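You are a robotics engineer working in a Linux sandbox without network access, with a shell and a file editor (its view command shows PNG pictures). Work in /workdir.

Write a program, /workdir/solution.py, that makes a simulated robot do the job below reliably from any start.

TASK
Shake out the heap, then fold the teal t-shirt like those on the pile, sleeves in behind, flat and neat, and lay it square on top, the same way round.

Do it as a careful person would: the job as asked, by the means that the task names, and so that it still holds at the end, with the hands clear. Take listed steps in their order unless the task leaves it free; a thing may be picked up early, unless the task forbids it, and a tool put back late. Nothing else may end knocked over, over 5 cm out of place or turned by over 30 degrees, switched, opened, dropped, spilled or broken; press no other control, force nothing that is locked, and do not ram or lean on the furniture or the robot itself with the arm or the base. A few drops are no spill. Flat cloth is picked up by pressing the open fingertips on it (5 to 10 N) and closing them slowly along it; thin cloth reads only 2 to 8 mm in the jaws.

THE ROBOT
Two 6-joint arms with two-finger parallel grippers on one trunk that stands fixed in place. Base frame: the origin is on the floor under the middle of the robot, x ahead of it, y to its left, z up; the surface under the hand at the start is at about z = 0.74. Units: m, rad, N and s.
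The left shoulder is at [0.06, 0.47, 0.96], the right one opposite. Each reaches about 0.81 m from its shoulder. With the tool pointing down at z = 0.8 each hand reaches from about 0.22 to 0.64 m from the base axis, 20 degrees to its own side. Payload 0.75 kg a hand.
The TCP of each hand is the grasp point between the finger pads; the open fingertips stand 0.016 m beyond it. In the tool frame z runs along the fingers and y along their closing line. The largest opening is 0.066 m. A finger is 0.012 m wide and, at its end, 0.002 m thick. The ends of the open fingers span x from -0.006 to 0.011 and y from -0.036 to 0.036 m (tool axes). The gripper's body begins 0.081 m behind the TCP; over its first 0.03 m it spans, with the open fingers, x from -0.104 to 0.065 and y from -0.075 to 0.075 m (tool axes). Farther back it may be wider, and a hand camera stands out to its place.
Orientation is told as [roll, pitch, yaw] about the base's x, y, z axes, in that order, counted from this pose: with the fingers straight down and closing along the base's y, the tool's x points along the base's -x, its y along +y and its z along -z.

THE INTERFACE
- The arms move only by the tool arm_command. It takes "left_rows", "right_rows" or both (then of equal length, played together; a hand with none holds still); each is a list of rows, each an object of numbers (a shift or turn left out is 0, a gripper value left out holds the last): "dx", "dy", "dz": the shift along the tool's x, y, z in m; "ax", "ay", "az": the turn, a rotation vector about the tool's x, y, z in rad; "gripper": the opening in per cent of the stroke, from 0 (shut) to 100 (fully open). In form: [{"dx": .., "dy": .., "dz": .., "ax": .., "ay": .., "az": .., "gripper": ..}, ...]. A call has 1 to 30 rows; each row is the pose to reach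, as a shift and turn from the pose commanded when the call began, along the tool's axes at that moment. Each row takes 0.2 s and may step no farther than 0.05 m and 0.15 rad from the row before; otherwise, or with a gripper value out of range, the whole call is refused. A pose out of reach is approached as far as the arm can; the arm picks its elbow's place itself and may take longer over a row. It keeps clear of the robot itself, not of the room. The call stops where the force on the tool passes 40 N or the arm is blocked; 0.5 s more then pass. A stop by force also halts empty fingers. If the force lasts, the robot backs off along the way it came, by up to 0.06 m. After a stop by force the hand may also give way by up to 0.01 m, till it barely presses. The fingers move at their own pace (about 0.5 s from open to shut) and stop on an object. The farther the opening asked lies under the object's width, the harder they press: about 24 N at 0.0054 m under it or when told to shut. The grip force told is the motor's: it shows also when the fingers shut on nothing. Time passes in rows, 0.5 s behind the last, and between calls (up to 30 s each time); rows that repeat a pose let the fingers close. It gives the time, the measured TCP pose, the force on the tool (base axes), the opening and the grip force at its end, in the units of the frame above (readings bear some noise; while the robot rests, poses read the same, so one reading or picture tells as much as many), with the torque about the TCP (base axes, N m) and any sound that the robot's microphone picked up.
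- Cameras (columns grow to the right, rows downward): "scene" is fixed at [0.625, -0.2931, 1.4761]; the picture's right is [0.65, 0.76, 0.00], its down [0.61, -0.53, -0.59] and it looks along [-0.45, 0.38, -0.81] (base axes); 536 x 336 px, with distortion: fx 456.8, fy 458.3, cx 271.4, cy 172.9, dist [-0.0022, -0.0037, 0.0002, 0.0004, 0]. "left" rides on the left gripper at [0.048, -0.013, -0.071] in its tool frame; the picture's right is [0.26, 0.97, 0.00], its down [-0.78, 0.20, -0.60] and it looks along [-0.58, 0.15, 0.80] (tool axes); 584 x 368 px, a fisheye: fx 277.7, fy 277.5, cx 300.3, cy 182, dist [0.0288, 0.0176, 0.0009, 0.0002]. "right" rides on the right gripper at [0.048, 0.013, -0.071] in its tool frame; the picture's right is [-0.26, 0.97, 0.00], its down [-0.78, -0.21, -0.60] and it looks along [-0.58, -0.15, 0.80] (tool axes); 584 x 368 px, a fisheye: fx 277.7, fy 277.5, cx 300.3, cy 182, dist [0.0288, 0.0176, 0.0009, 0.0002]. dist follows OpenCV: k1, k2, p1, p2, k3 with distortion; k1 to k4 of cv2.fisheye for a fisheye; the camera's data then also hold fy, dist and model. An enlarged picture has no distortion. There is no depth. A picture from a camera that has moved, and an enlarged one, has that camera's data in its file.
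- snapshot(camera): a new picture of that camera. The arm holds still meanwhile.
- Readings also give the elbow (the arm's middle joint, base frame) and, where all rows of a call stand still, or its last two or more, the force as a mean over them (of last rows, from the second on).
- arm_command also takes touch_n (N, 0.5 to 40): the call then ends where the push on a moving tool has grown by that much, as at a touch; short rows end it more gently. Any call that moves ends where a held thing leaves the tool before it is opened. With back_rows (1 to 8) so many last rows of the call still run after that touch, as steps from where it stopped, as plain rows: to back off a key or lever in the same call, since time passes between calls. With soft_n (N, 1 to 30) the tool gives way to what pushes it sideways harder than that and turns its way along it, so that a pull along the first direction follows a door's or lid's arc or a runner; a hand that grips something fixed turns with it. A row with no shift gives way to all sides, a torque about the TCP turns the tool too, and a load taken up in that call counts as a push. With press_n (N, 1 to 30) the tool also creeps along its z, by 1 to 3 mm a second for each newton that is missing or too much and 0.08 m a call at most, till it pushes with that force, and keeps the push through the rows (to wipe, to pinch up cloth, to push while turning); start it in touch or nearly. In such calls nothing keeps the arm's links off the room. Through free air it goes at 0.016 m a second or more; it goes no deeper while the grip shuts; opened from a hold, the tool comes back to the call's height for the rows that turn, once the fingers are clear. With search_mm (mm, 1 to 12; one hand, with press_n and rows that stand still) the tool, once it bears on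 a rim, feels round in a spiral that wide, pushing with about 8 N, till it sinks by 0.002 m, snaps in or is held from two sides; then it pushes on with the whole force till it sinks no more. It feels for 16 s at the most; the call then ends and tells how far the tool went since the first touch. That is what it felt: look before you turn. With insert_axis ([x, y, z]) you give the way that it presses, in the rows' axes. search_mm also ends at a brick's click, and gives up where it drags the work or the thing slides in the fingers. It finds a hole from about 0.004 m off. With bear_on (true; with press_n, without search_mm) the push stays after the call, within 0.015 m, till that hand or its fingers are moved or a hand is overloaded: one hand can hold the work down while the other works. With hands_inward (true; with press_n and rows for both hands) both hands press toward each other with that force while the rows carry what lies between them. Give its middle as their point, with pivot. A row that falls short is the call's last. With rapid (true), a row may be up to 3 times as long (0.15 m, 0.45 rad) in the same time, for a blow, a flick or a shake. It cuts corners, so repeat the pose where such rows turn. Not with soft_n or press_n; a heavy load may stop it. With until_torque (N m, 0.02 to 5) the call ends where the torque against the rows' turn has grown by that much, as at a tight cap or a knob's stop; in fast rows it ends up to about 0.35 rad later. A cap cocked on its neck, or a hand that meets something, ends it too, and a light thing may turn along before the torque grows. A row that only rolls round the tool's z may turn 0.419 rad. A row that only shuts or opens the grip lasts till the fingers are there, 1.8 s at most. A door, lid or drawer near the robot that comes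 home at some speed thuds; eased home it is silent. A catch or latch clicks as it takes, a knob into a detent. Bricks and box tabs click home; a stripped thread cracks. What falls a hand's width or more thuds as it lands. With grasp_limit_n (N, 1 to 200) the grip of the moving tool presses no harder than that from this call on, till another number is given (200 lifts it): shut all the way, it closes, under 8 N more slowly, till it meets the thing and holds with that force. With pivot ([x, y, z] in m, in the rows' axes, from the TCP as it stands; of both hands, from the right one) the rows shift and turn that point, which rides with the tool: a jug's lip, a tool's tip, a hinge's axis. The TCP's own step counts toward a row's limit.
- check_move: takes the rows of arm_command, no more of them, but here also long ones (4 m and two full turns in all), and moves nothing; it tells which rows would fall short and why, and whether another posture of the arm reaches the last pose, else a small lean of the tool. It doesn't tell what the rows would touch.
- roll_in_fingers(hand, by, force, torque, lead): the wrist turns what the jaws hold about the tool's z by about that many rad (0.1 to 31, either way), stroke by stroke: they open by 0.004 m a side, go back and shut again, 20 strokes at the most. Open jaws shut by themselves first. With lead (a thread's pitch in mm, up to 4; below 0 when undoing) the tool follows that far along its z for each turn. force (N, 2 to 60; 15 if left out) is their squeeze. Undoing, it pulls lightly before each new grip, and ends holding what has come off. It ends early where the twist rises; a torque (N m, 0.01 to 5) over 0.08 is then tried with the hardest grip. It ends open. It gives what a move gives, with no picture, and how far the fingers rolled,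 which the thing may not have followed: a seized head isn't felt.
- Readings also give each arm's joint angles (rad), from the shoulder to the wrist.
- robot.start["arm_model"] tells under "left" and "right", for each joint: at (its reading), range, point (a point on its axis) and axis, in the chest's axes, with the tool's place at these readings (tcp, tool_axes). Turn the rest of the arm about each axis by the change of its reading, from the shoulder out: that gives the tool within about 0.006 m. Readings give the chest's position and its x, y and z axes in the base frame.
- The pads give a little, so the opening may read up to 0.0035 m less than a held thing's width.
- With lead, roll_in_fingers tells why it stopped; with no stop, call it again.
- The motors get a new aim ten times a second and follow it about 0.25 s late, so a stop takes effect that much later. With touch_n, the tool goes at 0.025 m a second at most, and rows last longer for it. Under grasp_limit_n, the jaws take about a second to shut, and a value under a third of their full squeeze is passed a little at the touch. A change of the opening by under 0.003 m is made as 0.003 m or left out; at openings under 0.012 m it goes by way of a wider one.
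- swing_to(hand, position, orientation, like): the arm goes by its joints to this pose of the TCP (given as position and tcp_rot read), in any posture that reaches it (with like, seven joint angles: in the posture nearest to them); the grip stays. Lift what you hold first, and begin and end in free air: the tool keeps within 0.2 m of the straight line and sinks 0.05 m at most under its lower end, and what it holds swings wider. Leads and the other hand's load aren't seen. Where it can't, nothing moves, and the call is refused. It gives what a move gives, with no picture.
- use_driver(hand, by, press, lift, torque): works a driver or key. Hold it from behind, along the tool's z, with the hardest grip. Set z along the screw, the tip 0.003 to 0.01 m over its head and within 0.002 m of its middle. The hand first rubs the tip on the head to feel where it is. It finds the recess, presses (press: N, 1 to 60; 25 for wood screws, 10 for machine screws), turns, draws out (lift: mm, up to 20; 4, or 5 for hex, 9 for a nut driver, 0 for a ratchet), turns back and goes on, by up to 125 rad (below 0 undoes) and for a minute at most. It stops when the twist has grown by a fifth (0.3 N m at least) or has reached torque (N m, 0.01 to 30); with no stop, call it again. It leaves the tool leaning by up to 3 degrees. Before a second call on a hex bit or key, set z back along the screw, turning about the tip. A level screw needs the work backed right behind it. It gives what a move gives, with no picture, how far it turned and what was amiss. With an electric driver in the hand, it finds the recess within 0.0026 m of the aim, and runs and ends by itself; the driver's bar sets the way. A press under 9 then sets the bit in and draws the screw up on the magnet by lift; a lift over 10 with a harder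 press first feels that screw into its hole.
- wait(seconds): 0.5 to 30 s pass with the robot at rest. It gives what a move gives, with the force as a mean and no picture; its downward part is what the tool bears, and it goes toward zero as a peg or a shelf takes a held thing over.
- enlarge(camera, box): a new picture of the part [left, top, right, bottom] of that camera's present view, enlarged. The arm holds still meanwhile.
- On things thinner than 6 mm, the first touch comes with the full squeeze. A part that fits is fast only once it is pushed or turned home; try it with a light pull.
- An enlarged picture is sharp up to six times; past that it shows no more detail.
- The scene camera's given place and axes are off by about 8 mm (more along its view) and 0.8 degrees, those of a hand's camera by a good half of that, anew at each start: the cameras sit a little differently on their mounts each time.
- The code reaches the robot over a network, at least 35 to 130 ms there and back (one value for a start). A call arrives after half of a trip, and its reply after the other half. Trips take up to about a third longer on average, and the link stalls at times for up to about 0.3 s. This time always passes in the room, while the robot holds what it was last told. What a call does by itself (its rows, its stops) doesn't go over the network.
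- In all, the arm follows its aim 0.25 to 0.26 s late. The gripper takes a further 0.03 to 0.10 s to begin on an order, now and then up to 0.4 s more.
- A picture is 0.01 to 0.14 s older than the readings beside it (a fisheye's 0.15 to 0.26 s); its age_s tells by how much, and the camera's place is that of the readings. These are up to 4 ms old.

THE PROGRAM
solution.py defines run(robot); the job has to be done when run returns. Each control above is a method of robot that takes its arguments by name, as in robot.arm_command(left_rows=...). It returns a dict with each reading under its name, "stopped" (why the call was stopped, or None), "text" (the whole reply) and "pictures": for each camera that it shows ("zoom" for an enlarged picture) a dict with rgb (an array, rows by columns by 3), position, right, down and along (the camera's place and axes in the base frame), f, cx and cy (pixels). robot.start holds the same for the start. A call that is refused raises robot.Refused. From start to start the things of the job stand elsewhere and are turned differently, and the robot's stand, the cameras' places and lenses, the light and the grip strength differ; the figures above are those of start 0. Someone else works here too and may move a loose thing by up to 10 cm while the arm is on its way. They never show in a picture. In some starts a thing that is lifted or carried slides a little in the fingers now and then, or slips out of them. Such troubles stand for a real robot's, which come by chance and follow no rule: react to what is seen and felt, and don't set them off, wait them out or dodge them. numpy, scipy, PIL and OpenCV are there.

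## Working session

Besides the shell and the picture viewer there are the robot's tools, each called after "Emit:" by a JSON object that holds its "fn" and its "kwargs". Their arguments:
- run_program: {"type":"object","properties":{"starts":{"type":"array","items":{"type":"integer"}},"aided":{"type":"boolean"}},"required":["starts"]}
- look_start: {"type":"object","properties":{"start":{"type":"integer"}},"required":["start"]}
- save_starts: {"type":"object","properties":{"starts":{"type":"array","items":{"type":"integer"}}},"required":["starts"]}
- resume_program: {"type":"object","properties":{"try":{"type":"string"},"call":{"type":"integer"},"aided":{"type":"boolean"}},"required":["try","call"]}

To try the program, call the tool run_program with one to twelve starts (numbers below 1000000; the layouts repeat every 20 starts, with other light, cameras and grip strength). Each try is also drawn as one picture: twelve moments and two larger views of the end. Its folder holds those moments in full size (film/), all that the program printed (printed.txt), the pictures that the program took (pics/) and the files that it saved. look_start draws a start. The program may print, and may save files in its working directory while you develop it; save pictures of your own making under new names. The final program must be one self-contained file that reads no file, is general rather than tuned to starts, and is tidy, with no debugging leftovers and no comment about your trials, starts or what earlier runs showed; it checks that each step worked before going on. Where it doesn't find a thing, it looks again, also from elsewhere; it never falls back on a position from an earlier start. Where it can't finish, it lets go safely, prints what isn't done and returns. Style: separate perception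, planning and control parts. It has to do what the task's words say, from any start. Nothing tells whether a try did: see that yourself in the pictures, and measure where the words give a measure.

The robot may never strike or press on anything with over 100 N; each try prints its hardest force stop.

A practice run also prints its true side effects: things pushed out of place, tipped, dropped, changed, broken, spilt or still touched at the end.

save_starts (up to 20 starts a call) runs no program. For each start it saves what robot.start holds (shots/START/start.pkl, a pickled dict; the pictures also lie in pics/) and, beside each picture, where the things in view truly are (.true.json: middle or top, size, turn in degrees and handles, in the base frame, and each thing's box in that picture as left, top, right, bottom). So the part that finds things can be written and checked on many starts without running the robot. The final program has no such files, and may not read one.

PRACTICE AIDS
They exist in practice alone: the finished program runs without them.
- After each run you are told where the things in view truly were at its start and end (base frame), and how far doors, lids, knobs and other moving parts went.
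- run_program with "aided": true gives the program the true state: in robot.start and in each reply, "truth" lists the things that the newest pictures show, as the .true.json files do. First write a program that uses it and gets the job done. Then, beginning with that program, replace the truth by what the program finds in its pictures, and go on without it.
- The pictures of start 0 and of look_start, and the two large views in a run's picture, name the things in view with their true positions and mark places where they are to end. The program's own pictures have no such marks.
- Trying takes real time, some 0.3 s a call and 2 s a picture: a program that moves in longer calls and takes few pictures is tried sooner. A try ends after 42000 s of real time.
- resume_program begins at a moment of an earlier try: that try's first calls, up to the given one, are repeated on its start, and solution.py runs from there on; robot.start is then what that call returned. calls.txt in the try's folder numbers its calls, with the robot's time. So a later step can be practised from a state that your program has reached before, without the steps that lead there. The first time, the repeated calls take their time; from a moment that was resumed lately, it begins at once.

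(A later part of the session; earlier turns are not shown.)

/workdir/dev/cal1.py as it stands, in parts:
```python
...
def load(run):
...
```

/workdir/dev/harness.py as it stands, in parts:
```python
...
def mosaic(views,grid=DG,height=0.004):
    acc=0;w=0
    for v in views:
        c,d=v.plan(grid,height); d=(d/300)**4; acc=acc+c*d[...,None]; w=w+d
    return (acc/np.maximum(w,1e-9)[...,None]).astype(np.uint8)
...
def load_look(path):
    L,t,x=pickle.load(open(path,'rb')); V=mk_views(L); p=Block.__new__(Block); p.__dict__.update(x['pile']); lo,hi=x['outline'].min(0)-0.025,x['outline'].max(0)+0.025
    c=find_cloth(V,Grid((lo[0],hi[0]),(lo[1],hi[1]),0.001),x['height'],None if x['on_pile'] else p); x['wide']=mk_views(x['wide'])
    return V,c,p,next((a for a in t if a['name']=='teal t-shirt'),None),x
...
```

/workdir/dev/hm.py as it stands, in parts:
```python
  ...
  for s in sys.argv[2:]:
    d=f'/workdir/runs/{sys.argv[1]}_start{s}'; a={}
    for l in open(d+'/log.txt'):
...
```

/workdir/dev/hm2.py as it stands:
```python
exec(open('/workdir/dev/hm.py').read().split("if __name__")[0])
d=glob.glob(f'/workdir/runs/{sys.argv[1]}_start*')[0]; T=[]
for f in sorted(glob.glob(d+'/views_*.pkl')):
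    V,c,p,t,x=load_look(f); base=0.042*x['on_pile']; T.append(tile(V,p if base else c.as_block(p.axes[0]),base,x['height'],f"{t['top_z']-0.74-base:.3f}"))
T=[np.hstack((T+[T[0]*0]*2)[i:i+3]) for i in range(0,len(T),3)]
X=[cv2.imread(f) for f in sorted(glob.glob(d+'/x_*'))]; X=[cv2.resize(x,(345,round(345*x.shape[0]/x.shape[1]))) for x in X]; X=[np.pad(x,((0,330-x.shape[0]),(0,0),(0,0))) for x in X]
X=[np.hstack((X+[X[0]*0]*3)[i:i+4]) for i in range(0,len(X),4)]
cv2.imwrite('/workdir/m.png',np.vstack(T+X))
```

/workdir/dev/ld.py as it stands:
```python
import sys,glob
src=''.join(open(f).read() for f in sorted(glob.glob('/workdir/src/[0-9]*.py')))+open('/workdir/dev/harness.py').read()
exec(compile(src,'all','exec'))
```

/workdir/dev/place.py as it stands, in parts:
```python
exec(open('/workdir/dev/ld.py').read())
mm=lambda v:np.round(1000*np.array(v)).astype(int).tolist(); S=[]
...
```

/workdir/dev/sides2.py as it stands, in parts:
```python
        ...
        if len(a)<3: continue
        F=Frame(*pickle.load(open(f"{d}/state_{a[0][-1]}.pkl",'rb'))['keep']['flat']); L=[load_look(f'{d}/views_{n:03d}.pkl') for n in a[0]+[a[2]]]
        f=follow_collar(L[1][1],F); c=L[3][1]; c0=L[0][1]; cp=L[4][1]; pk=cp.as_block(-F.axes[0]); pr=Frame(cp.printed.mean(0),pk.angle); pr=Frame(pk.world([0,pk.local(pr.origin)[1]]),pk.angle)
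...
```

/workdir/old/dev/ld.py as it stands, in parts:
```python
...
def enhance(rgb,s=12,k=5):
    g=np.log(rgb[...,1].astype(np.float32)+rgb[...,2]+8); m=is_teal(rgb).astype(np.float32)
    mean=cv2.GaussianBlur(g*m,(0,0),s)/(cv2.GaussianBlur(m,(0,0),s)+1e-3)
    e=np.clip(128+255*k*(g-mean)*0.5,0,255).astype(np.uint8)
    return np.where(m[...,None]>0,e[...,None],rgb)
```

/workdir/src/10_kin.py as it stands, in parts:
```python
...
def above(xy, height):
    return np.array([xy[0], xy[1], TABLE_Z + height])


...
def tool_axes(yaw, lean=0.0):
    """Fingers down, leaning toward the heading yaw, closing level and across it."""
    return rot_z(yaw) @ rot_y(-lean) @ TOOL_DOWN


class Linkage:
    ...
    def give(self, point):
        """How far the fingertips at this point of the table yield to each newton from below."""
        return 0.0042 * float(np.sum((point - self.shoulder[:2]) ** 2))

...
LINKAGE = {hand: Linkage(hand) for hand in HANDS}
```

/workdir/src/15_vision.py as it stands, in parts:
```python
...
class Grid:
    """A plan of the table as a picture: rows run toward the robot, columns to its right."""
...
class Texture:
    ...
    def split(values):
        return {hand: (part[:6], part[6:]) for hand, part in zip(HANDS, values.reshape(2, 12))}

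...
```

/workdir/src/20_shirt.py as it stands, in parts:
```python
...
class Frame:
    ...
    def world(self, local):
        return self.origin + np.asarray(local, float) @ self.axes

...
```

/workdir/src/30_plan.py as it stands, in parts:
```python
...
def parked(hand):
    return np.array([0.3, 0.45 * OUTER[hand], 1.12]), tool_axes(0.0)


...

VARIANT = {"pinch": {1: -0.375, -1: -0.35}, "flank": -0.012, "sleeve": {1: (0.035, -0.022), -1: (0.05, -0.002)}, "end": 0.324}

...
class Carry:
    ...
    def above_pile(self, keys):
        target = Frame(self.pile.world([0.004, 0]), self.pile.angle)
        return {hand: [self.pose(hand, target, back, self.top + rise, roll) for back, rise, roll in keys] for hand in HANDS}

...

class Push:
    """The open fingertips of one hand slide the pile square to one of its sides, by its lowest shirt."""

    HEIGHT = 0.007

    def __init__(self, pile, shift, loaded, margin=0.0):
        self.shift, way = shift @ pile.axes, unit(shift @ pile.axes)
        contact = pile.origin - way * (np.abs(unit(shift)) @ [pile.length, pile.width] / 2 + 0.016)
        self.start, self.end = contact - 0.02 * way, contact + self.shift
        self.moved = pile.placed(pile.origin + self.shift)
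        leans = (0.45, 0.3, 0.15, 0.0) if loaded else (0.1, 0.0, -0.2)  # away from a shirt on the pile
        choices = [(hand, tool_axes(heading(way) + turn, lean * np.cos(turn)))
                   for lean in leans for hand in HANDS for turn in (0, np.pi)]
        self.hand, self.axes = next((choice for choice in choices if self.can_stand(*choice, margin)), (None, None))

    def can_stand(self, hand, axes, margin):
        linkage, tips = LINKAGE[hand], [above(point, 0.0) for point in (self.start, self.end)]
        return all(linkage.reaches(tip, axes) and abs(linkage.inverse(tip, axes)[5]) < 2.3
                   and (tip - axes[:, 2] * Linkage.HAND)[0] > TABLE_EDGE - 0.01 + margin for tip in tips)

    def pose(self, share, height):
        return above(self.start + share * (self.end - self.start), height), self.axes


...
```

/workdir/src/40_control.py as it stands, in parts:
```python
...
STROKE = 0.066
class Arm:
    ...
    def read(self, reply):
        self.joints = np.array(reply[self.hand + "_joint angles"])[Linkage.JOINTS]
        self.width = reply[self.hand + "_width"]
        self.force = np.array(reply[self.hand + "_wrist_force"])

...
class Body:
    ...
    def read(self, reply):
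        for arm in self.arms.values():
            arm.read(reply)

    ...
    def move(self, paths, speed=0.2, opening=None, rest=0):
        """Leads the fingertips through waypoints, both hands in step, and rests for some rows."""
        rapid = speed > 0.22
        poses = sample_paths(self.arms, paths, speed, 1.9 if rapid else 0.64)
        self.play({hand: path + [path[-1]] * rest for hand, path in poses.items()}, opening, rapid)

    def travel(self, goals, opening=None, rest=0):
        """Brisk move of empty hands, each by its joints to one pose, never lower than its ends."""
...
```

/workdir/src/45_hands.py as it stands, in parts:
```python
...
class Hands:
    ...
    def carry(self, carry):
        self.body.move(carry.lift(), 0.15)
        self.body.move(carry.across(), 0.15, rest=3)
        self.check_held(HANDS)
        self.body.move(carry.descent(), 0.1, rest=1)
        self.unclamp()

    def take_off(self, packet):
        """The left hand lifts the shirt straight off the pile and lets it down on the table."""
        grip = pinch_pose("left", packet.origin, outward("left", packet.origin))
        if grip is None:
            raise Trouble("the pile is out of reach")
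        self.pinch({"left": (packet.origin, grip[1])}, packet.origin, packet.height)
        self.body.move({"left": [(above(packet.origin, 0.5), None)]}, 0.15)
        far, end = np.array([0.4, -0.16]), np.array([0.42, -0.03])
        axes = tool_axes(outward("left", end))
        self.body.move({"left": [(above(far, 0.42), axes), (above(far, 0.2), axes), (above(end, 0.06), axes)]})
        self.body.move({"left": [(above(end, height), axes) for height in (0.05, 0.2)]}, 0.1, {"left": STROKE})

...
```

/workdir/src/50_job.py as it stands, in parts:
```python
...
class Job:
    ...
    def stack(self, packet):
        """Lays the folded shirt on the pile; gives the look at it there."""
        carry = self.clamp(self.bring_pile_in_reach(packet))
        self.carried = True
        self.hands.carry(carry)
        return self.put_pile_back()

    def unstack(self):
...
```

```bash
cd /workdir; grep -E '# ([c-h] |PACKET|clamped)' runs/055_start65/log.txt | sed 's/ own .* neck/ neck/' | cut -c1-220; sed -n '/# e /,$p' runs/055_start65/log.txt | grep arm_comm | cut -c1-110 | head -22; python3 dev/hm2.py 055
```

```text
  # PACKET [0.512, -0.023, 14.221, 0.217, 0.175] fill 0.957 out 0.009 print 0.008 collar [0.469, 0.001] crease 0.2 wmax 0.186 overhang 0.269
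  # clamped True [0.0055, 0.0068]
  # PACKET [0.415, 0.209, 2.673, 0.222, 0.185] fill 0.957 out 0.006 print 0.005 collar [0.534, 0.004] crease 0.3 wmax 0.194 overhang 0.013
  # e 0.828 corners [[-0.088, 0.077, 0.059], [-0.097, -0.106, 0.055], [0.114, -0.071, 0.045], [0.096, 0.097, 0.051]] neck [0.111, 0.006, 0.043] [([0.418, 0.217, 0.771], -90.0), ([0.434, 0.22, 0.75], -92.0)]
  # PACKET [0.416, 0.202, 3.429, 0.224, 0.182] fill 0.969 out 0.004 print 0.006 collar [0.541, 0.003] crease 0.2 wmax 0.189 overhang 0.019
  # f 0.819 corners [[-0.091, 0.073, 0.056], [-0.095, -0.11, 0.048], [0.118, -0.075, 0.041], [0.104, 0.093, 0.054]] neck [0.116, 0.003, 0.043] [([0.419, 0.216, 0.771], -90.0), ([0.434, 0.22, 0.75], -92.0)]
  # PACKET [0.416, 0.204, 3.252, 0.224, 0.181] fill 0.971 out 0.004 print 0.004 collar [0.588, 0.002] crease 0.2 wmax 0.188 overhang 0.016
  # g 0.817 corners [[-0.093, 0.075, 0.054], [-0.096, -0.109, 0.05], [0.119, -0.075, 0.041], [0.105, 0.094, 0.053]] neck [0.118, 0.003, 0.043] [([0.419, 0.216, 0.771], -90.0), ([0.434, 0.22, 0.75], -92.0)]
  # h 0.817 corners [[-0.093, 0.075, 0.054], [-0.096, -0.109, 0.05], [0.119, -0.075, 0.041], [0.105, 0.094, 0.053]] neck [0.118, 0.003, 0.043] [([0.419, 0.216, 0.771], -90.0), ([0.434, 0.22, 0.75], -92.0)]
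245 arm_command t=338.7 real=2 rapid=True | l n=8 [0.4407, 0.2471, 0.8869] F=[0.6, -0.4, 1.3] w=0.0351 
246 arm_command t=339.9 real=8  | l n=3 [0.4412, 0.2459, 0.8043] F=[-4.4, 2.5, 12.1] w=0.0354 
247 arm_command t=341.7 real=31  | l n=5 [0.4435, 0.164, 0.809] F=[-3.2, 3.5, 11.7] w=0.0348 
248 arm_command t=343.1 real=25  | l n=4 [0.4089, 0.165, 0.8097] F=[-4.4, 3.7, 15.5] w=0.0351 
249 arm_command t=344.8 real=32  | l n=5 [0.4078, 0.2458, 0.8042] F=[-5.2, 0.5, 14.3] w=0.0351 
250 arm_command t=346.2 real=24  | l n=4 [0.3733, 0.2439, 0.8061] F=[-7.1, 4.7, 19.0] w=0.0346 
251 arm_command t=347.8 real=32  | l n=5 [0.3731, 0.1657, 0.8087] F=[-6.6, 6.6, 18.3] w=0.0348 
252 arm_command t=349.2 real=30  | l n=4 [0.3415, 0.1642, 0.8055] F=[-4.7, 2.5, 14.0] w=0.0348 
253 arm_command t=350.8 real=33  | l n=5 [0.3414, 0.2453, 0.8053] F=[-6.8, 3.4, 21.1] w=0.0354 
254 arm_command t=351.8 real=24  | l n=2 [0.3392, 0.2474, 0.8659] F=[-0.7, 0.6, -2.0] w=0.0351 
255 arm_command t=354.4 real=4 rapid=True | l n=10 [0.2837, 0.2078, 1.4056] F=[-1.3, 0.0, -2.1] w=0.066 | r n=
261 arm_command t=357.8 real=2 rapid=True | l n=9 [0.4332, 0.2765, 0.8889] F=[0.8, -0.6, 0.6] w=0.0302 
262 arm_command t=358.9 real=6  | l n=3 [0.4348, 0.2754, 0.8041] F=[-1.2, 0.9, 4.6] w=0.0299 
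263 arm_command t=360.5 real=24  | l n=5 [0.4341, 0.2315, 0.8054] F=[-0.9, 0.2, 4.4] w=0.0302 
264 arm_command t=362.1 real=27  | l n=5 [0.4334, 0.1881, 0.8083] F=[-0.5, 0.8, 5.8] w=0.0302 
265 arm_command t=363.7 real=28  | l n=5 [0.434, 0.1437, 0.8104] F=[-1.8, 2.2, 7.2] w=0.0299 
266 arm_command t=365.3 real=24  | l n=5 [0.3762, 0.142, 0.809] F=[-1.5, 1.0, 8.2] w=0.0299 
267 arm_command t=366.9 real=23  | l n=5 [0.3758, 0.1861, 0.8073] F=[-1.0, 2.3, 8.8] w=0.0299 
268 arm_command t=368.5 real=24  | l n=5 [0.3757, 0.2305, 0.8065] F=[-1.6, 0.4, 10.4] w=0.0299 
269 arm_command t=370.1 real=25  | l n=5 [0.3744, 0.2741, 0.804] F=[-0.7, -0.5, 7.7] w=0.0302 
270 arm_command t=371.1 real=14  | l n=2 [0.3737, 0.2758, 0.8686] F=[-0.8, 0.1, -1.2] w=0.0302 
271 arm_command t=373.9 real=3 rapid=True | l n=11 [0.287, 0.2071, 1.4074] F=[-0.9, 0.2, -3.3] w=0.066 | r n=1
```

View /workdir/m.png

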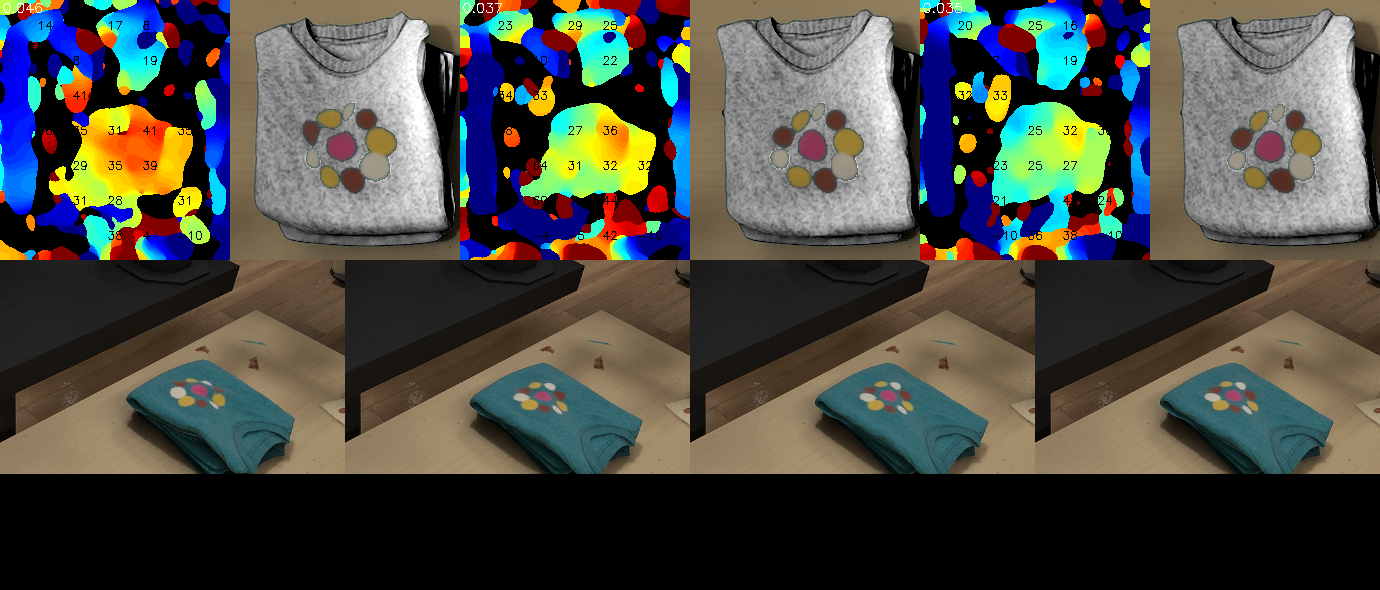

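```bash
cd /workdir && python3 - <<'E'
def sub(path,a,b):
    s=open(path).read(); assert s.count(a)==1,(path,a,s.count(a)); open(path,'w').write(s.replace(a,b))
P,C,H,J='src/30_plan.py','src/40_control.py','src/45_hands.py','src/50_job.py'
sub(P,'self.pile.world([0.004, 0])','self.pile.world([-0.003, 0])')
sub(P,'{1: (0.035, -0.022), -1: (0.05, -0.002)}','{1: (0.033, -0.02), -1: (0.05, -0.001)}')
sub(P,'''class Push:
''','''def plan_pats(pile):
    """For each pat of the left hand on the shirt on the pile, the pose over it and the one that presses."""
    axes, pats = tool_axes(pile.angle), []
    for row, ahead in enumerate(np.linspace(0.032, -0.068, 4)):
        for left in (0.052, 0.0, -0.052)[::(-1) ** row]:
            point = pile.world([ahead, left])
            pats.append([(above(point, pile.height + rise), axes) for rise in (0.062, 0.014 - 9 * LINKAGE["left"].give(point))])
    return pats


class Push:
''')
sub(H,'''    def take_off(self, packet):''','''    def pat(self, pats):
        self.body.travel({"left": pats[0][0], "right": parked("right")}, {"left": 0.026})
        for (last, _), (over, pressing) in zip(pats[:1] + pats, pats):
            self.body.move({"left": [last, over, pressing]})
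        self.body.move({"left": [over]})

    def take_off(self, packet):''')
sub(J,'''        self.hands.carry(carry)
''','''        self.hands.carry(carry)
        self.hands.pat(plan_pats(self.eyes.pile))
''')
E
cat > dev/seq.py <<'E'
# all looks of the spreading phase
exec(open('/workdir/dev/ld.py').read())
T=[]
for s in sys.argv[2:]:
    d=f'/workdir/runs/{sys.argv[1]}_start{s}'; L=[]
    for l in open(d+'/log.txt'):
        if '# LOOK' in l: L.append([int(l.split()[2]),''])
        for k in ('LAY','HANG','STROKE','TROUBLE','STRIP','PACKET'):
            if '# '+k in l and L: L[-1][1]+=' '+(l.split()[2][:4] if k=='LAY' else k[:4])
    for n,t in L:
        if 'PACK' in t or 'STRI' in t or (t.strip()=='HANG' and not os.environ.get('H')): continue
        V,c,p,tr,x=load_look(f'{d}/views_{n:03d}.pkl'); G=Grid((0.17,0.77),(-0.42,0.26),0.0028) if 'ends' not in t else Grid((0.17,0.77),(-0.58,0.1),0.0028)
        G1=Grid((0.17,0.77),(G.xy[...,1].min(),G.xy[...,1].max()),0.0012)
        im=cv2.resize(enhance(mosaic(V,G1),25,4)[...,::-1],(243,214),interpolation=cv2.INTER_AREA); cv2.putText(im,f'{s}/{n}{t}',(2,12),0,0.45,(0,255,255)); T.append(im)
T+=[T[0]*0]*(-len(T)%6)
cv2.imwrite('/workdir/m.png',np.vstack([np.hstack(T[i:i+6]) for i in range(0,len(T),6)]))
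E
python3 dev/seq.py 053 62 66 63 && for s in 62 66; do grep -E '# (SHIRT|LOOK)' runs/053_start$s/log.txt | sed 's/ area.*//; s/hemc.*//' | paste - - | tail -9 | cut -c1-250; done
```

```text
  # LOOK 199	  # SHIRT flat True hem True yoke True up False smooth False sleeves [0.702, 0.67] score 2.56 [0.251, 0.985, 0.722, -0.032, 0.664, -0.03] [0.253, -0.06] met [0.0, 0.976, 1.0] 0.54 0.284 [0.209, -0.055, -3.057] 
  # LOOK 217	  # SHIRT flat True hem True yoke True up False smooth True sleeves [0.052, 0.13] score 3.1 [0.907, 0.881, 0.833, -0.013, 0.504, -0.009] [0.259, -0.058] met [1.0, 1.0, 1.0] 0.64 0.304 [0.254, -0.058, -3.051] 
  # LOOK 229	  # LOOK 241
  # LOOK 254	  # SHIRT flat True hem True yoke True up False smooth False sleeves [0.926, 0.494] score 3.1 [0.554, 0.86, 0.893, -0.022, 0.826, -0.008] [0.248, -0.059] met [0.3, 1.0, 1.0] 0.62 0.291 [0.219, -0.043, -3.055] 
  # LOOK 273	  # SHIRT flat True hem True yoke True up False smooth True sleeves [0.001, 0.389] score 3.29 [0.929, 0.947, 0.752, -0.012, 0.688, -0.009] [0.243, -0.096] met [1.0, 1.0, 1.0] 0.83 0.287 [0.24, -0.096, -2.97] 
  # LOOK 285	  # LOOK 297
  # LOOK 310	  # SHIRT flat True hem True yoke True up False smooth False sleeves [0.944, 0.534] score 2.91 [0.449, 0.815, 0.878, -0.004, 0.79, -0.014] [0.229, -0.105] met [0.667, 0.976, 1.0] 0.77 0.285 [0.209, -0.087, -2.957] 
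  # LOOK 322	  # LOOK 335
  # SHIRT flat True hem True yoke False up False smooth False sleeves [1.033, 0.539] score 1.19 [0.113, 0.098, 0.91, -0.116, 0.881, -0.7] [0.22, -0.089] met [0.267, 0.952, 1.0] 0.77 0.272 [0.183, -0.075, -2.955] 	
  # LOOK 137	  # SHIRT flat True hem True yoke False up False smooth False sleeves [0.006, 0.0] score 1.64 [0.043, 0.771, 0.475, -0.173, 0.545, -0.016] [0.255, -0.076] met [0.833, 0.833, 1.0] 0.28 0.258 [0.241, -0.063, -3.039] 
  # LOOK 154	  # SHIRT flat True hem True yoke True up False smooth True sleeves [0.133, 0.0] score 2.94 [0.642, 0.916, 0.866, -0.076, 0.637, -0.044] [0.248, -0.041] met [1.0, 1.0, 1.0] 0.65 0.305 [0.238, -0.04, -3.131] 
  # LOOK 171	  # SHIRT flat True hem True yoke True up False smooth True sleeves [0.776, 0.148] score 3.09 [0.543, 0.966, 0.961, -0.053, 0.681, -0.011] [0.249, -0.059] met [1.0, 1.0, 1.0] 0.7 0.286 [0.246, -0.071, -3.033] 
  # LOOK 183	  # LOOK 195
  # LOOK 208	  # SHIRT flat True hem True yoke True up False smooth False sleeves [0.291, 0.0] score 2.53 [0.761, 0.94, 0.269, -0.111, 0.79, -0.119] [0.287, -0.085] met [0.967, 0.905, 0.0] 0.27 0.29 [0.28, -0.064, -3.031] 
  # LOOK 224	  # SHIRT flat True hem True yoke False up False smooth False sleeves [0.0, 0.0] score 0.65 [0.127, 0.407, 0.584, -0.352, 0.033, -0.149] [0.659, -0.044] met [0.767, 0.476, 0.0] 0.05 0.282 [0.308, -0.07, -3.108] 
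  # LOOK 241	  # SHIRT flat True hem True yoke True up False smooth True sleeves [0.191, 0.431] score 2.98 [0.344, 0.877, 0.936, -0.034, 0.865, -0.006] [0.265, -0.086] met [1.0, 0.976, 1.0] 0.87 0.286 [0.255, -0.091, -3.002] 
  # LOOK 253	  # LOOK 265
  # LOOK 279	  # SHIRT flat True hem True yoke True up False smooth False sleeves [0.676, 0.887] score 2.8 [0.215, 0.911, 0.856, -0.018, 0.842, -0.006] [0.257, -0.1] met [0.3, 0.976, 1.0] 0.75 0.286 [0.231, -0.116, -3.012] 
```

View /workdir/m.png

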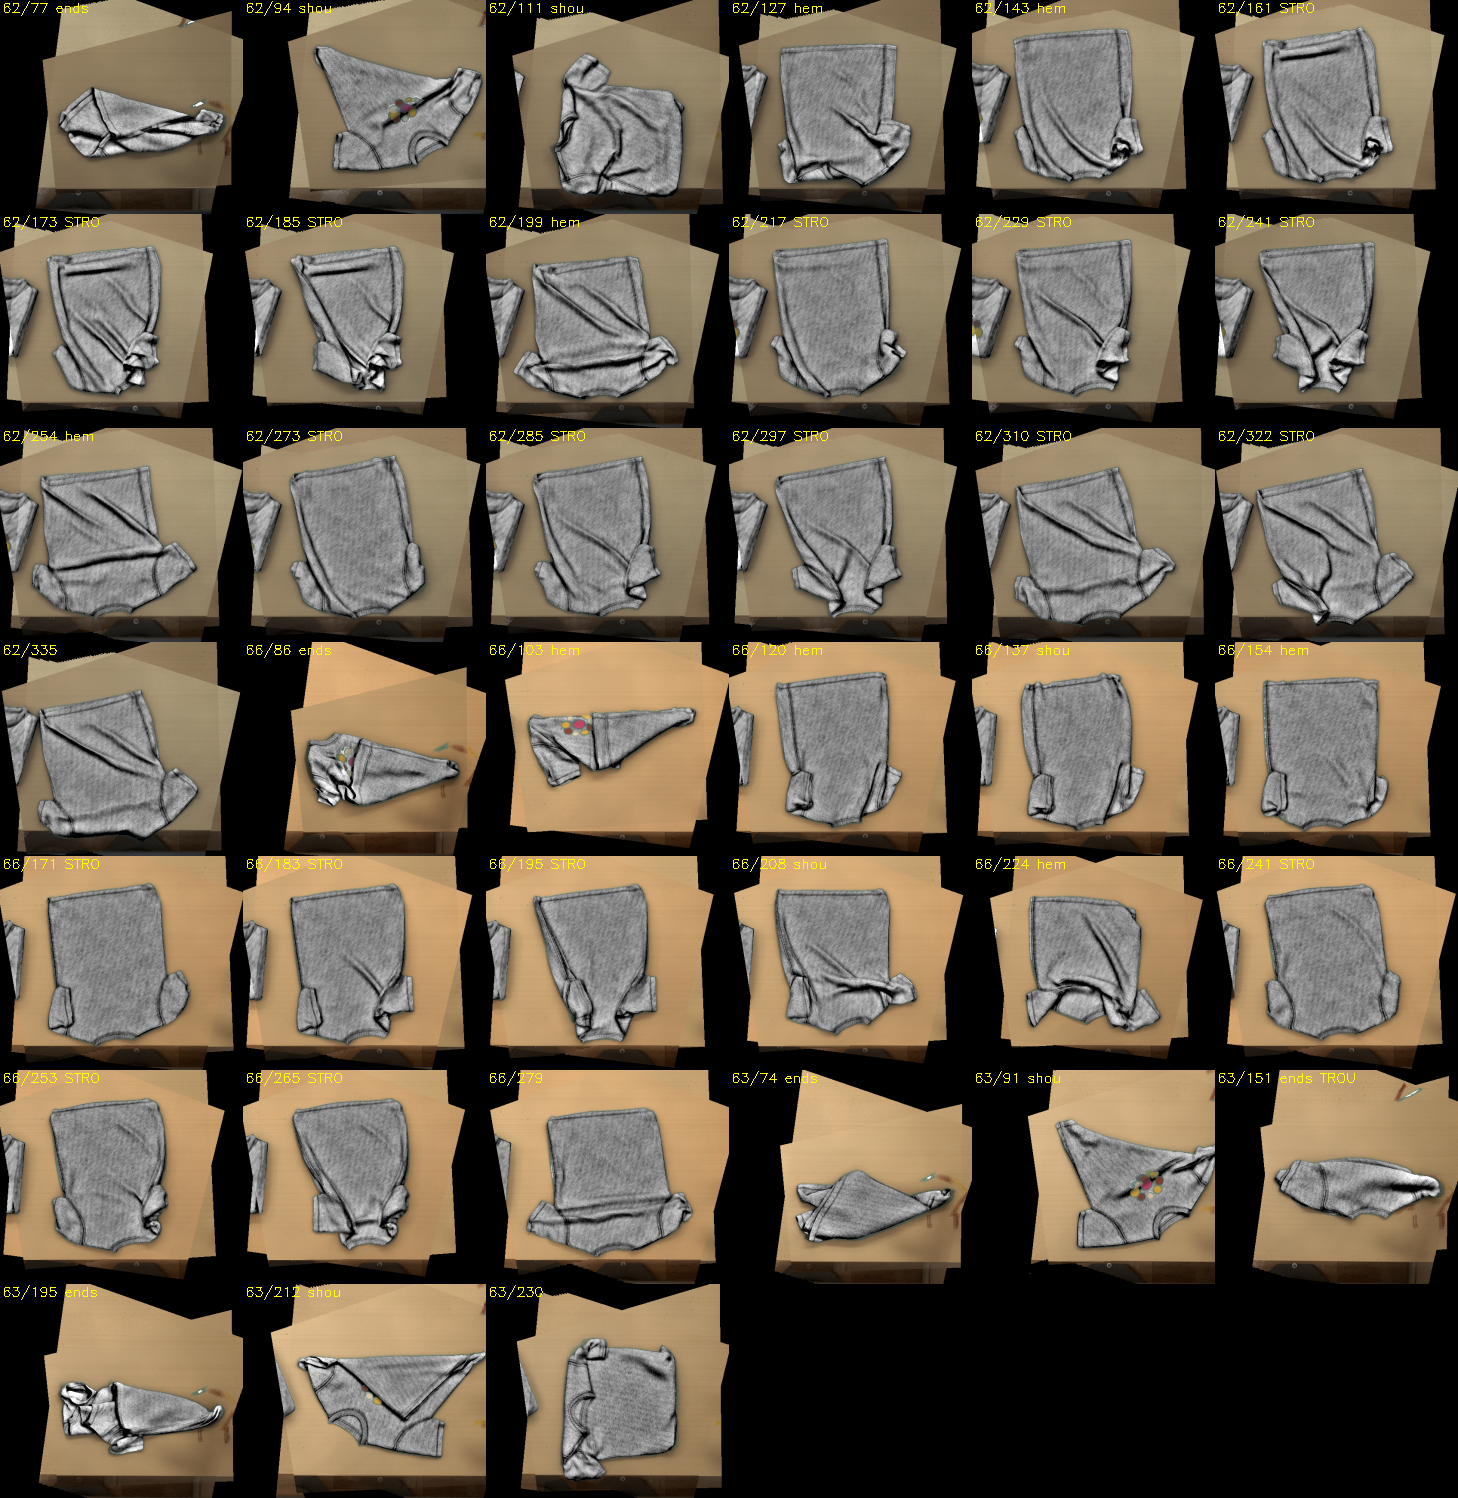

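```bash
cd /workdir && sed -n '/# LOOK 91/,/# HANG/p' runs/053_start63/log.txt | grep '#' | cut -c1-290; grep -B5 -A1 TROUBLE runs/053_start70/log.txt | cut -c1-330; grep -B12 TROUBLE runs/053_start61/log.txt | cut -c1-200; python3 - <<'E'
import glob,re,collections
T=collections.Counter()
for d in sorted(glob.glob('/workdir/runs/05[123]_start*')+glob.glob('/workdir/runs/048_start*')):
    S=[]
    for l in open(d+'/log.txt'):
        if '# LAY' in l:
            k=l.split()[2][0]
            if k=='s':
                v=eval(l.split('} ')[1].split('] [')[0]+']'); k='sx' if v[1]==1.5 else 'sf' if v[2]==1 else 'sb'
            S.append(k)
        elif '# HANG' in l: S.append('H')
        elif '# STROKE' in l and ") ('" in l: S.append('p')
        elif '# STRIP' in l: S.append('OK')
        elif '# TROUBLE' in l: S.append('T')
    for a,b in zip(S,S[1:]): T[a,b]+=1
    for a,b,c in zip(S,S[1:],S[2:]):
        if b=='h': T[a+'+h',c]+=1
for a in sorted({k[0] for k in T}): print(a,{k[1]:v for k,v in T.items() if k[0]==a})
E
```

```text
  # LOOK 91 area 0.0947 pile [0.473, 0.238, 23.321, 0.211, 0.174, 0.04] truth [0.65, 0.769, [0.339, -0.293, 0.742]] [([0.474, 0.243], -65.0), ([0.482, 0.249], -68.0)] rss 219
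  # SHIRT flat False hem False yoke True up True smooth False sleeves [0.0, 0.0] score 3.02 [0.705, 0.865, 0.654, -0.007, 0.804, -0.006] [0.329, -0.302] met [0.3, 0.69, 0.321] 0.0 0.347 [0.494, -0.436, -1.389] hemc [[0.611, 0.008], [0.358, -0.054]]
  # LAY shoulders {'left': [0.299, -0.178], 'right': [0.439, -0.372]} [0.626, 1.5, 1.0, 0.4, 0.032] [-1.518, -0.048]
  # pinched [([0.316, -0.178, 0.745], [-2.2, 4.2, 3.9], 0.002), ([0.444, -0.388, 0.741], [-1.1, 0.6, 6.8], 0.0022)]
  # span 0.253
  # LOOK 108 area 0.0915 pile [0.473, 0.239, 23.146, 0.211, 0.174, 0.04] truth [0.64, 0.777, [0.394, -0.001, 0.747]] [([0.474, 0.243], -65.0), ([0.482, 0.249], -68.0)] rss 219
  # SHIRT flat False hem False yoke False up True smooth False sleeves [0.187, 0.201] score -0.04 [0.088, 0.239, 0.001, -0.68, 0.615, -0.299] [0.349, 0.056] met [0.0, 0.571, 0.75] 0.2 0.226 [0.384, 0.163, 1.641] hemc [[0.265, -0.248], [0.226, 0.034]]
  # HANG [[0.263, -0.25], [0.555, -0.065], [0.585, -0.022]]
130 arm_command t=199.3 real=60 rapid=True | l n=9 [0.4049, 0.0641, 1.2566] F=[1.1, -1.5, -0.7] w=0.0032 | r n=9 [0.4504, -0.183, 1.2549] F=[1.2, 0.2, -0.6] w=0.0028 
131 arm_command t=200.3 real=15  | l n=2 [0.4012, 0.0717, 1.2606] F=[2.8, -3.1, 3.2] w=0.0032 | r n=2 [0.4525, -0.1918, 1.2587] F=[2.9, 2.1, 2.7] w=0.0028 
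132 arm_command t=202.0 real=21 touch_n=4 | l n=4 [0.3907, 0.0925, 1.2616] F=[2.8, -4.3, 2.0] w=0.0032 | r n=4 [0.4555, -0.2108, 1.2597] F=[2.4, 3.7, 3.2] w=0.0028 
133 arm_command t=203.5 real=21 rapid=True | l n=4 [0.3947, 0.0935, 1.262] F=[-1.6, 1.4, -2.6] w=0.0032 | r n=4 [0.4551, -0.2123, 1.2587] F=[-3.6, -0.1, -4.4] w=0.0028 
134 arm_command t=206.8 real=48 rapid=True | l n=13 [0.6124, 0.1217, 0.8342] F=[-5.4, 3.1, 2.7] w=0.003 | r n=13 [0.6682, -0.1581, 0.7965] F=[-0.1, 0.8, 1.3] w=0.0028 left hand out of reach, approached as far as the arm can: row 13 (row 13: joint 2 at its end (1 is at the shoulder); short by 0.012 m and 0.017 rad)
  # TROUBLE <run_path>.Trouble: an arm was stopped on its way
135 arm_command t=208.0 real=14  | l n=1 [0.6117, 0.1209, 0.8346] F=[-9.2, 5.4, 2.3] w=0.04 | r n=1 [0.668, -0.1591, 0.7888] F=[3.3, 2.0, -0.2] w=0.0398 
  # LAY hem {'left': [0.567, 0.119], 'right': [0.636, -0.152]} [0.251, 0.2, 1.0, 0.652, -0.023] [-0.606, 0.503]
147 arm_command t=223.5 real=2 rapid=True | l n=8 [0.5679, 0.1425, 0.8243] F=[-5.3, 3.6, -0.6] w=0.0332 | r n=8 [0.6414, -0.1975, 0.8191] F=[-1.9, -1.1, 0.6] w=0.033 
148 arm_command t=224.9 real=6  | l n=3 [0.5696, 0.1399, 0.7613] F=[-4.3, 3.0, 1.7] w=0.0332 | r n=3 [0.6425, -0.197, 0.7557] F=[-10.9, -5.5, 9.2] w=0.033 
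149 arm_command t=225.7 real=10  | l n=1 [0.574, 0.1369, 0.761] F=[-1.6, 2.7, 4.9] w=0.0332 
150 arm_command t=231.3 real=53 grasp_limit_n=25 | l n=1 [0.5718, 0.1324, 0.7607] F=[-0.7, 0.0, 4.5] w=0.0 | r n=1 [0.6404, -0.1876, 0.7552] F=[-8.5, -1.5, 7.4] w=0.0 
151 arm_command t=232.6 real=11 rapid=True | l n=1 [0.5662, 0.1317, 0.8204] F=[1.6, 0.1, -1.5] w=0.0427 | r n=1 [0.6349, -0.196, 0.8098] F=[6.0, 3.4, -0.7] w=0.0431 
152 arm_command t=233.9 real=6  | l n=3 [0.567, 0.1311, 0.7655] F=[0.2, 0.3, 0.5] w=0.0427 | r n=3 [0.6382, -0.1943, 0.7573] F=[-5.5, -2.2, 7.8] w=0.043 
153 arm_command t=234.8 real=12  | l n=1 [0.5693, 0.1294, 0.7614] F=[-5.2, 3.2, 5.8] w=0.0427 
154 arm_command t=236.8 real=26 grasp_limit_n=25 | l n=1 [0.5678, 0.1243, 0.761] F=[0.0, -0.8, 3.2] w=0.0027 | r n=1 [0.6385, -0.1896, 0.7569] F=[-1.3, 0.4, 5.0] w=0.0 
155 arm_command t=238.1 real=14 rapid=True | r n=1 [0.6337, -0.1954, 0.8047] F=[-0.1, -0.7, -0.9] w=0.0505 
156 arm_command t=239.4 real=14  | r n=3 [0.6371, -0.1921, 0.7577] F=[-5.5, -2.9, 7.4] w=0.0504 
157 arm_command t=241.8 real=30 grasp_limit_n=25 | r n=1 [0.6358, -0.1849, 0.7571] F=[-2.4, -0.5, 6.2] w=0.0 
  # TROUBLE <run_path>.Trouble: the cloth could not be pinched
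H {'H': 82, 'e': 69, 'sb': 3, 'T': 1}
OK {'T': 6, 'H': 8}
T {'H': 8, 'h': 4}
T+h {'sx': 1, 'p': 3}
e {'sx': 28, 'h': 25, 'T': 5, 'H': 5, 'sb': 5}
e+h {'h': 3, 'sx': 14, 'H': 4, 'sb': 3, 'T': 1}
h {'p': 62, 'h': 5, 'sx': 16, 'H': 4, 'sb': 7, 'T': 4}
h+h {'p': 4, 'sb': 1}
p {'OK': 51, 'h': 5, 'sb': 4, 'p': 12}
p+h {'p': 5}
sb {'h': 59, 'T': 1, 'sx': 1}
sb+h {'p': 50, 'sb': 3, 'sx': 1, 'h': 2, 'T': 3}
sx {'sb': 42, 'T': 1, 'H': 1}
```

```bash
cd /workdir && grep '# CAL' runs/053_start70/log.txt runs/052_start50/log.txt; python3 - <<'E'
import pickle,glob,numpy as np
np.set_printoptions(precision=3,suppress=True,linewidth=200)
S=pickle.load(open('/workdir/shots/0/start.pkl','rb')); print([j['range'] for j in S['arm_model']['left']['joints']] if 'joints' in S['arm_model']['left'] else S['arm_model']['left'])
def L(d):
    f=open(d+'/log.pkl','rb')
    while True:
        try: yield pickle.load(f)
        except EOFError: return
for d,ns in (('053_start70',range(133,140)),('052_start50',range(524,529))):
    for n,name,k,o in L('/workdir/runs/'+d):
        if n in ns: print(d,n,o['left_position'],o['left_joint angles'],o['right_joint angles'][1:4])
for d in sorted(glob.glob('/workdir/runs/053_start*')):
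    Q=np.array([[o[h+'_joint angles'] for h in('left','right')] for n,name,k,o in L(d)]); print(d[-2:],Q[:,:,1].max(0),Q[:,:,3].min(0))
E
grep -h -o '\(left\|right\) hand out of reach.*' runs/05[123]_start*/log.txt runs/048*/log.txt | cut -c1-200
```

```text
runs/053_start70/log.txt:  # CAL True [[0.018, -0.003, 0.013, -0.062, 0.004, -0.013], [0.002, 0.004, -0.007, 0.002, 0.028, -0.05]]
runs/052_start50/log.txt:  # CAL True [[0.018, 0.001, 0.009, -0.062, 0.005, -0.015], [0.002, 0.003, -0.006, 0.002, 0.027, -0.041]]
{'at': [0.92764, 0.4002, 0.0, 1.30778, 0.0, 1.4563, 0.92293], 'range': [[-3.05433, 3.05433], [-1.81514, 1.22173], [0.0, 0.0], [0.03491, 3.10669], [-3.05433, 3.05433], [-1.8326, 2.19911], [-3.05433, 3.05433]], 'point': [[0.06, 0.47, -0.048], [0.06, 0.47, 0.0], [0.06, 0.47, 0.0], [0.163, 0.3326, 0.2531], [0.2818, 0.1741, 0.2257], [0.3412, 0.0948, 0.2121], [0.3398, 0.0967, 0.1073]], 'axis': [[0.0, 0.0, -1.0], [0.8002, 0.5998, 0.0], [0.0, 0.0, 0.0], [0.8002, 0.5998, 0.0], [-0.5941, 0.7927, 0.1368], [0.8002, 0.5998, -0.0001], [0.0137, -0.0181, 0.9997]], 'slides': [False, False, False, False, False, False, False], 'tcp': [0.3386, 0.0984, 0.0124], 'tool_axes': [[-0.9999, 0.0037, 0.013], [0.0039, 0.9998, 0.0181], [-0.0129, 0.0181, -0.9998]]}
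053_start70 133 [0.3947, 0.0935, 1.262] [0.812, 0.093, 0.0, 0.997, 0.089, 1.196, 0.246] [0.079, 0.0, 0.953]
053_start70 134 [0.6124, 0.1217, 0.8342] [0.543, 1.185, 0.0, 0.354, 0.065, 1.335, -0.023] [1.175, 0.0, 0.545]
053_start70 135 [0.6117, 0.1209, 0.8346] [0.545, 1.185, 0.0, 0.353, 0.065, 1.337, -0.023] [1.18, 0.0, 0.562]
053_start70 136 [0.6073, 0.1271, 0.8817] [0.543, 0.97, 0.0, 0.635, 0.061, 1.208, -0.028] [1.105, 0.0, 0.459]
053_start70 137 [0.2945, 0.1957, 1.3906] [0.464, -0.152, 0.0, 0.925, 0.78, 1.508, 2.185] [-0.227, 0.0, 0.895]
right hand out of reach, approached as far as the arm can: row 6 (row 6: joint 2 at its end (1 is at the shoulder); short by 0.004 m and 0.0 rad)
left hand out of reach, approached as far as the arm can: row 1 (row 1: joint 2 at its end (1 is at the shoulder); short by 0.004 m and 0.035 rad)
left hand out of reach, approached as far as the arm can: row 6 (row 6: joint 2 at its end (1 is at the shoulder); short by 0.006 m and 0.0 rad)
left hand out of reach, approached as far as the arm can: row 13 (row 13: joint 2 at its end (1 is at the shoulder); short by 0.012 m and 0.017 rad)Traceback (most recent call last):
  File "<stdin>", line 11, in <module>
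KeyError: 'left_position'
```

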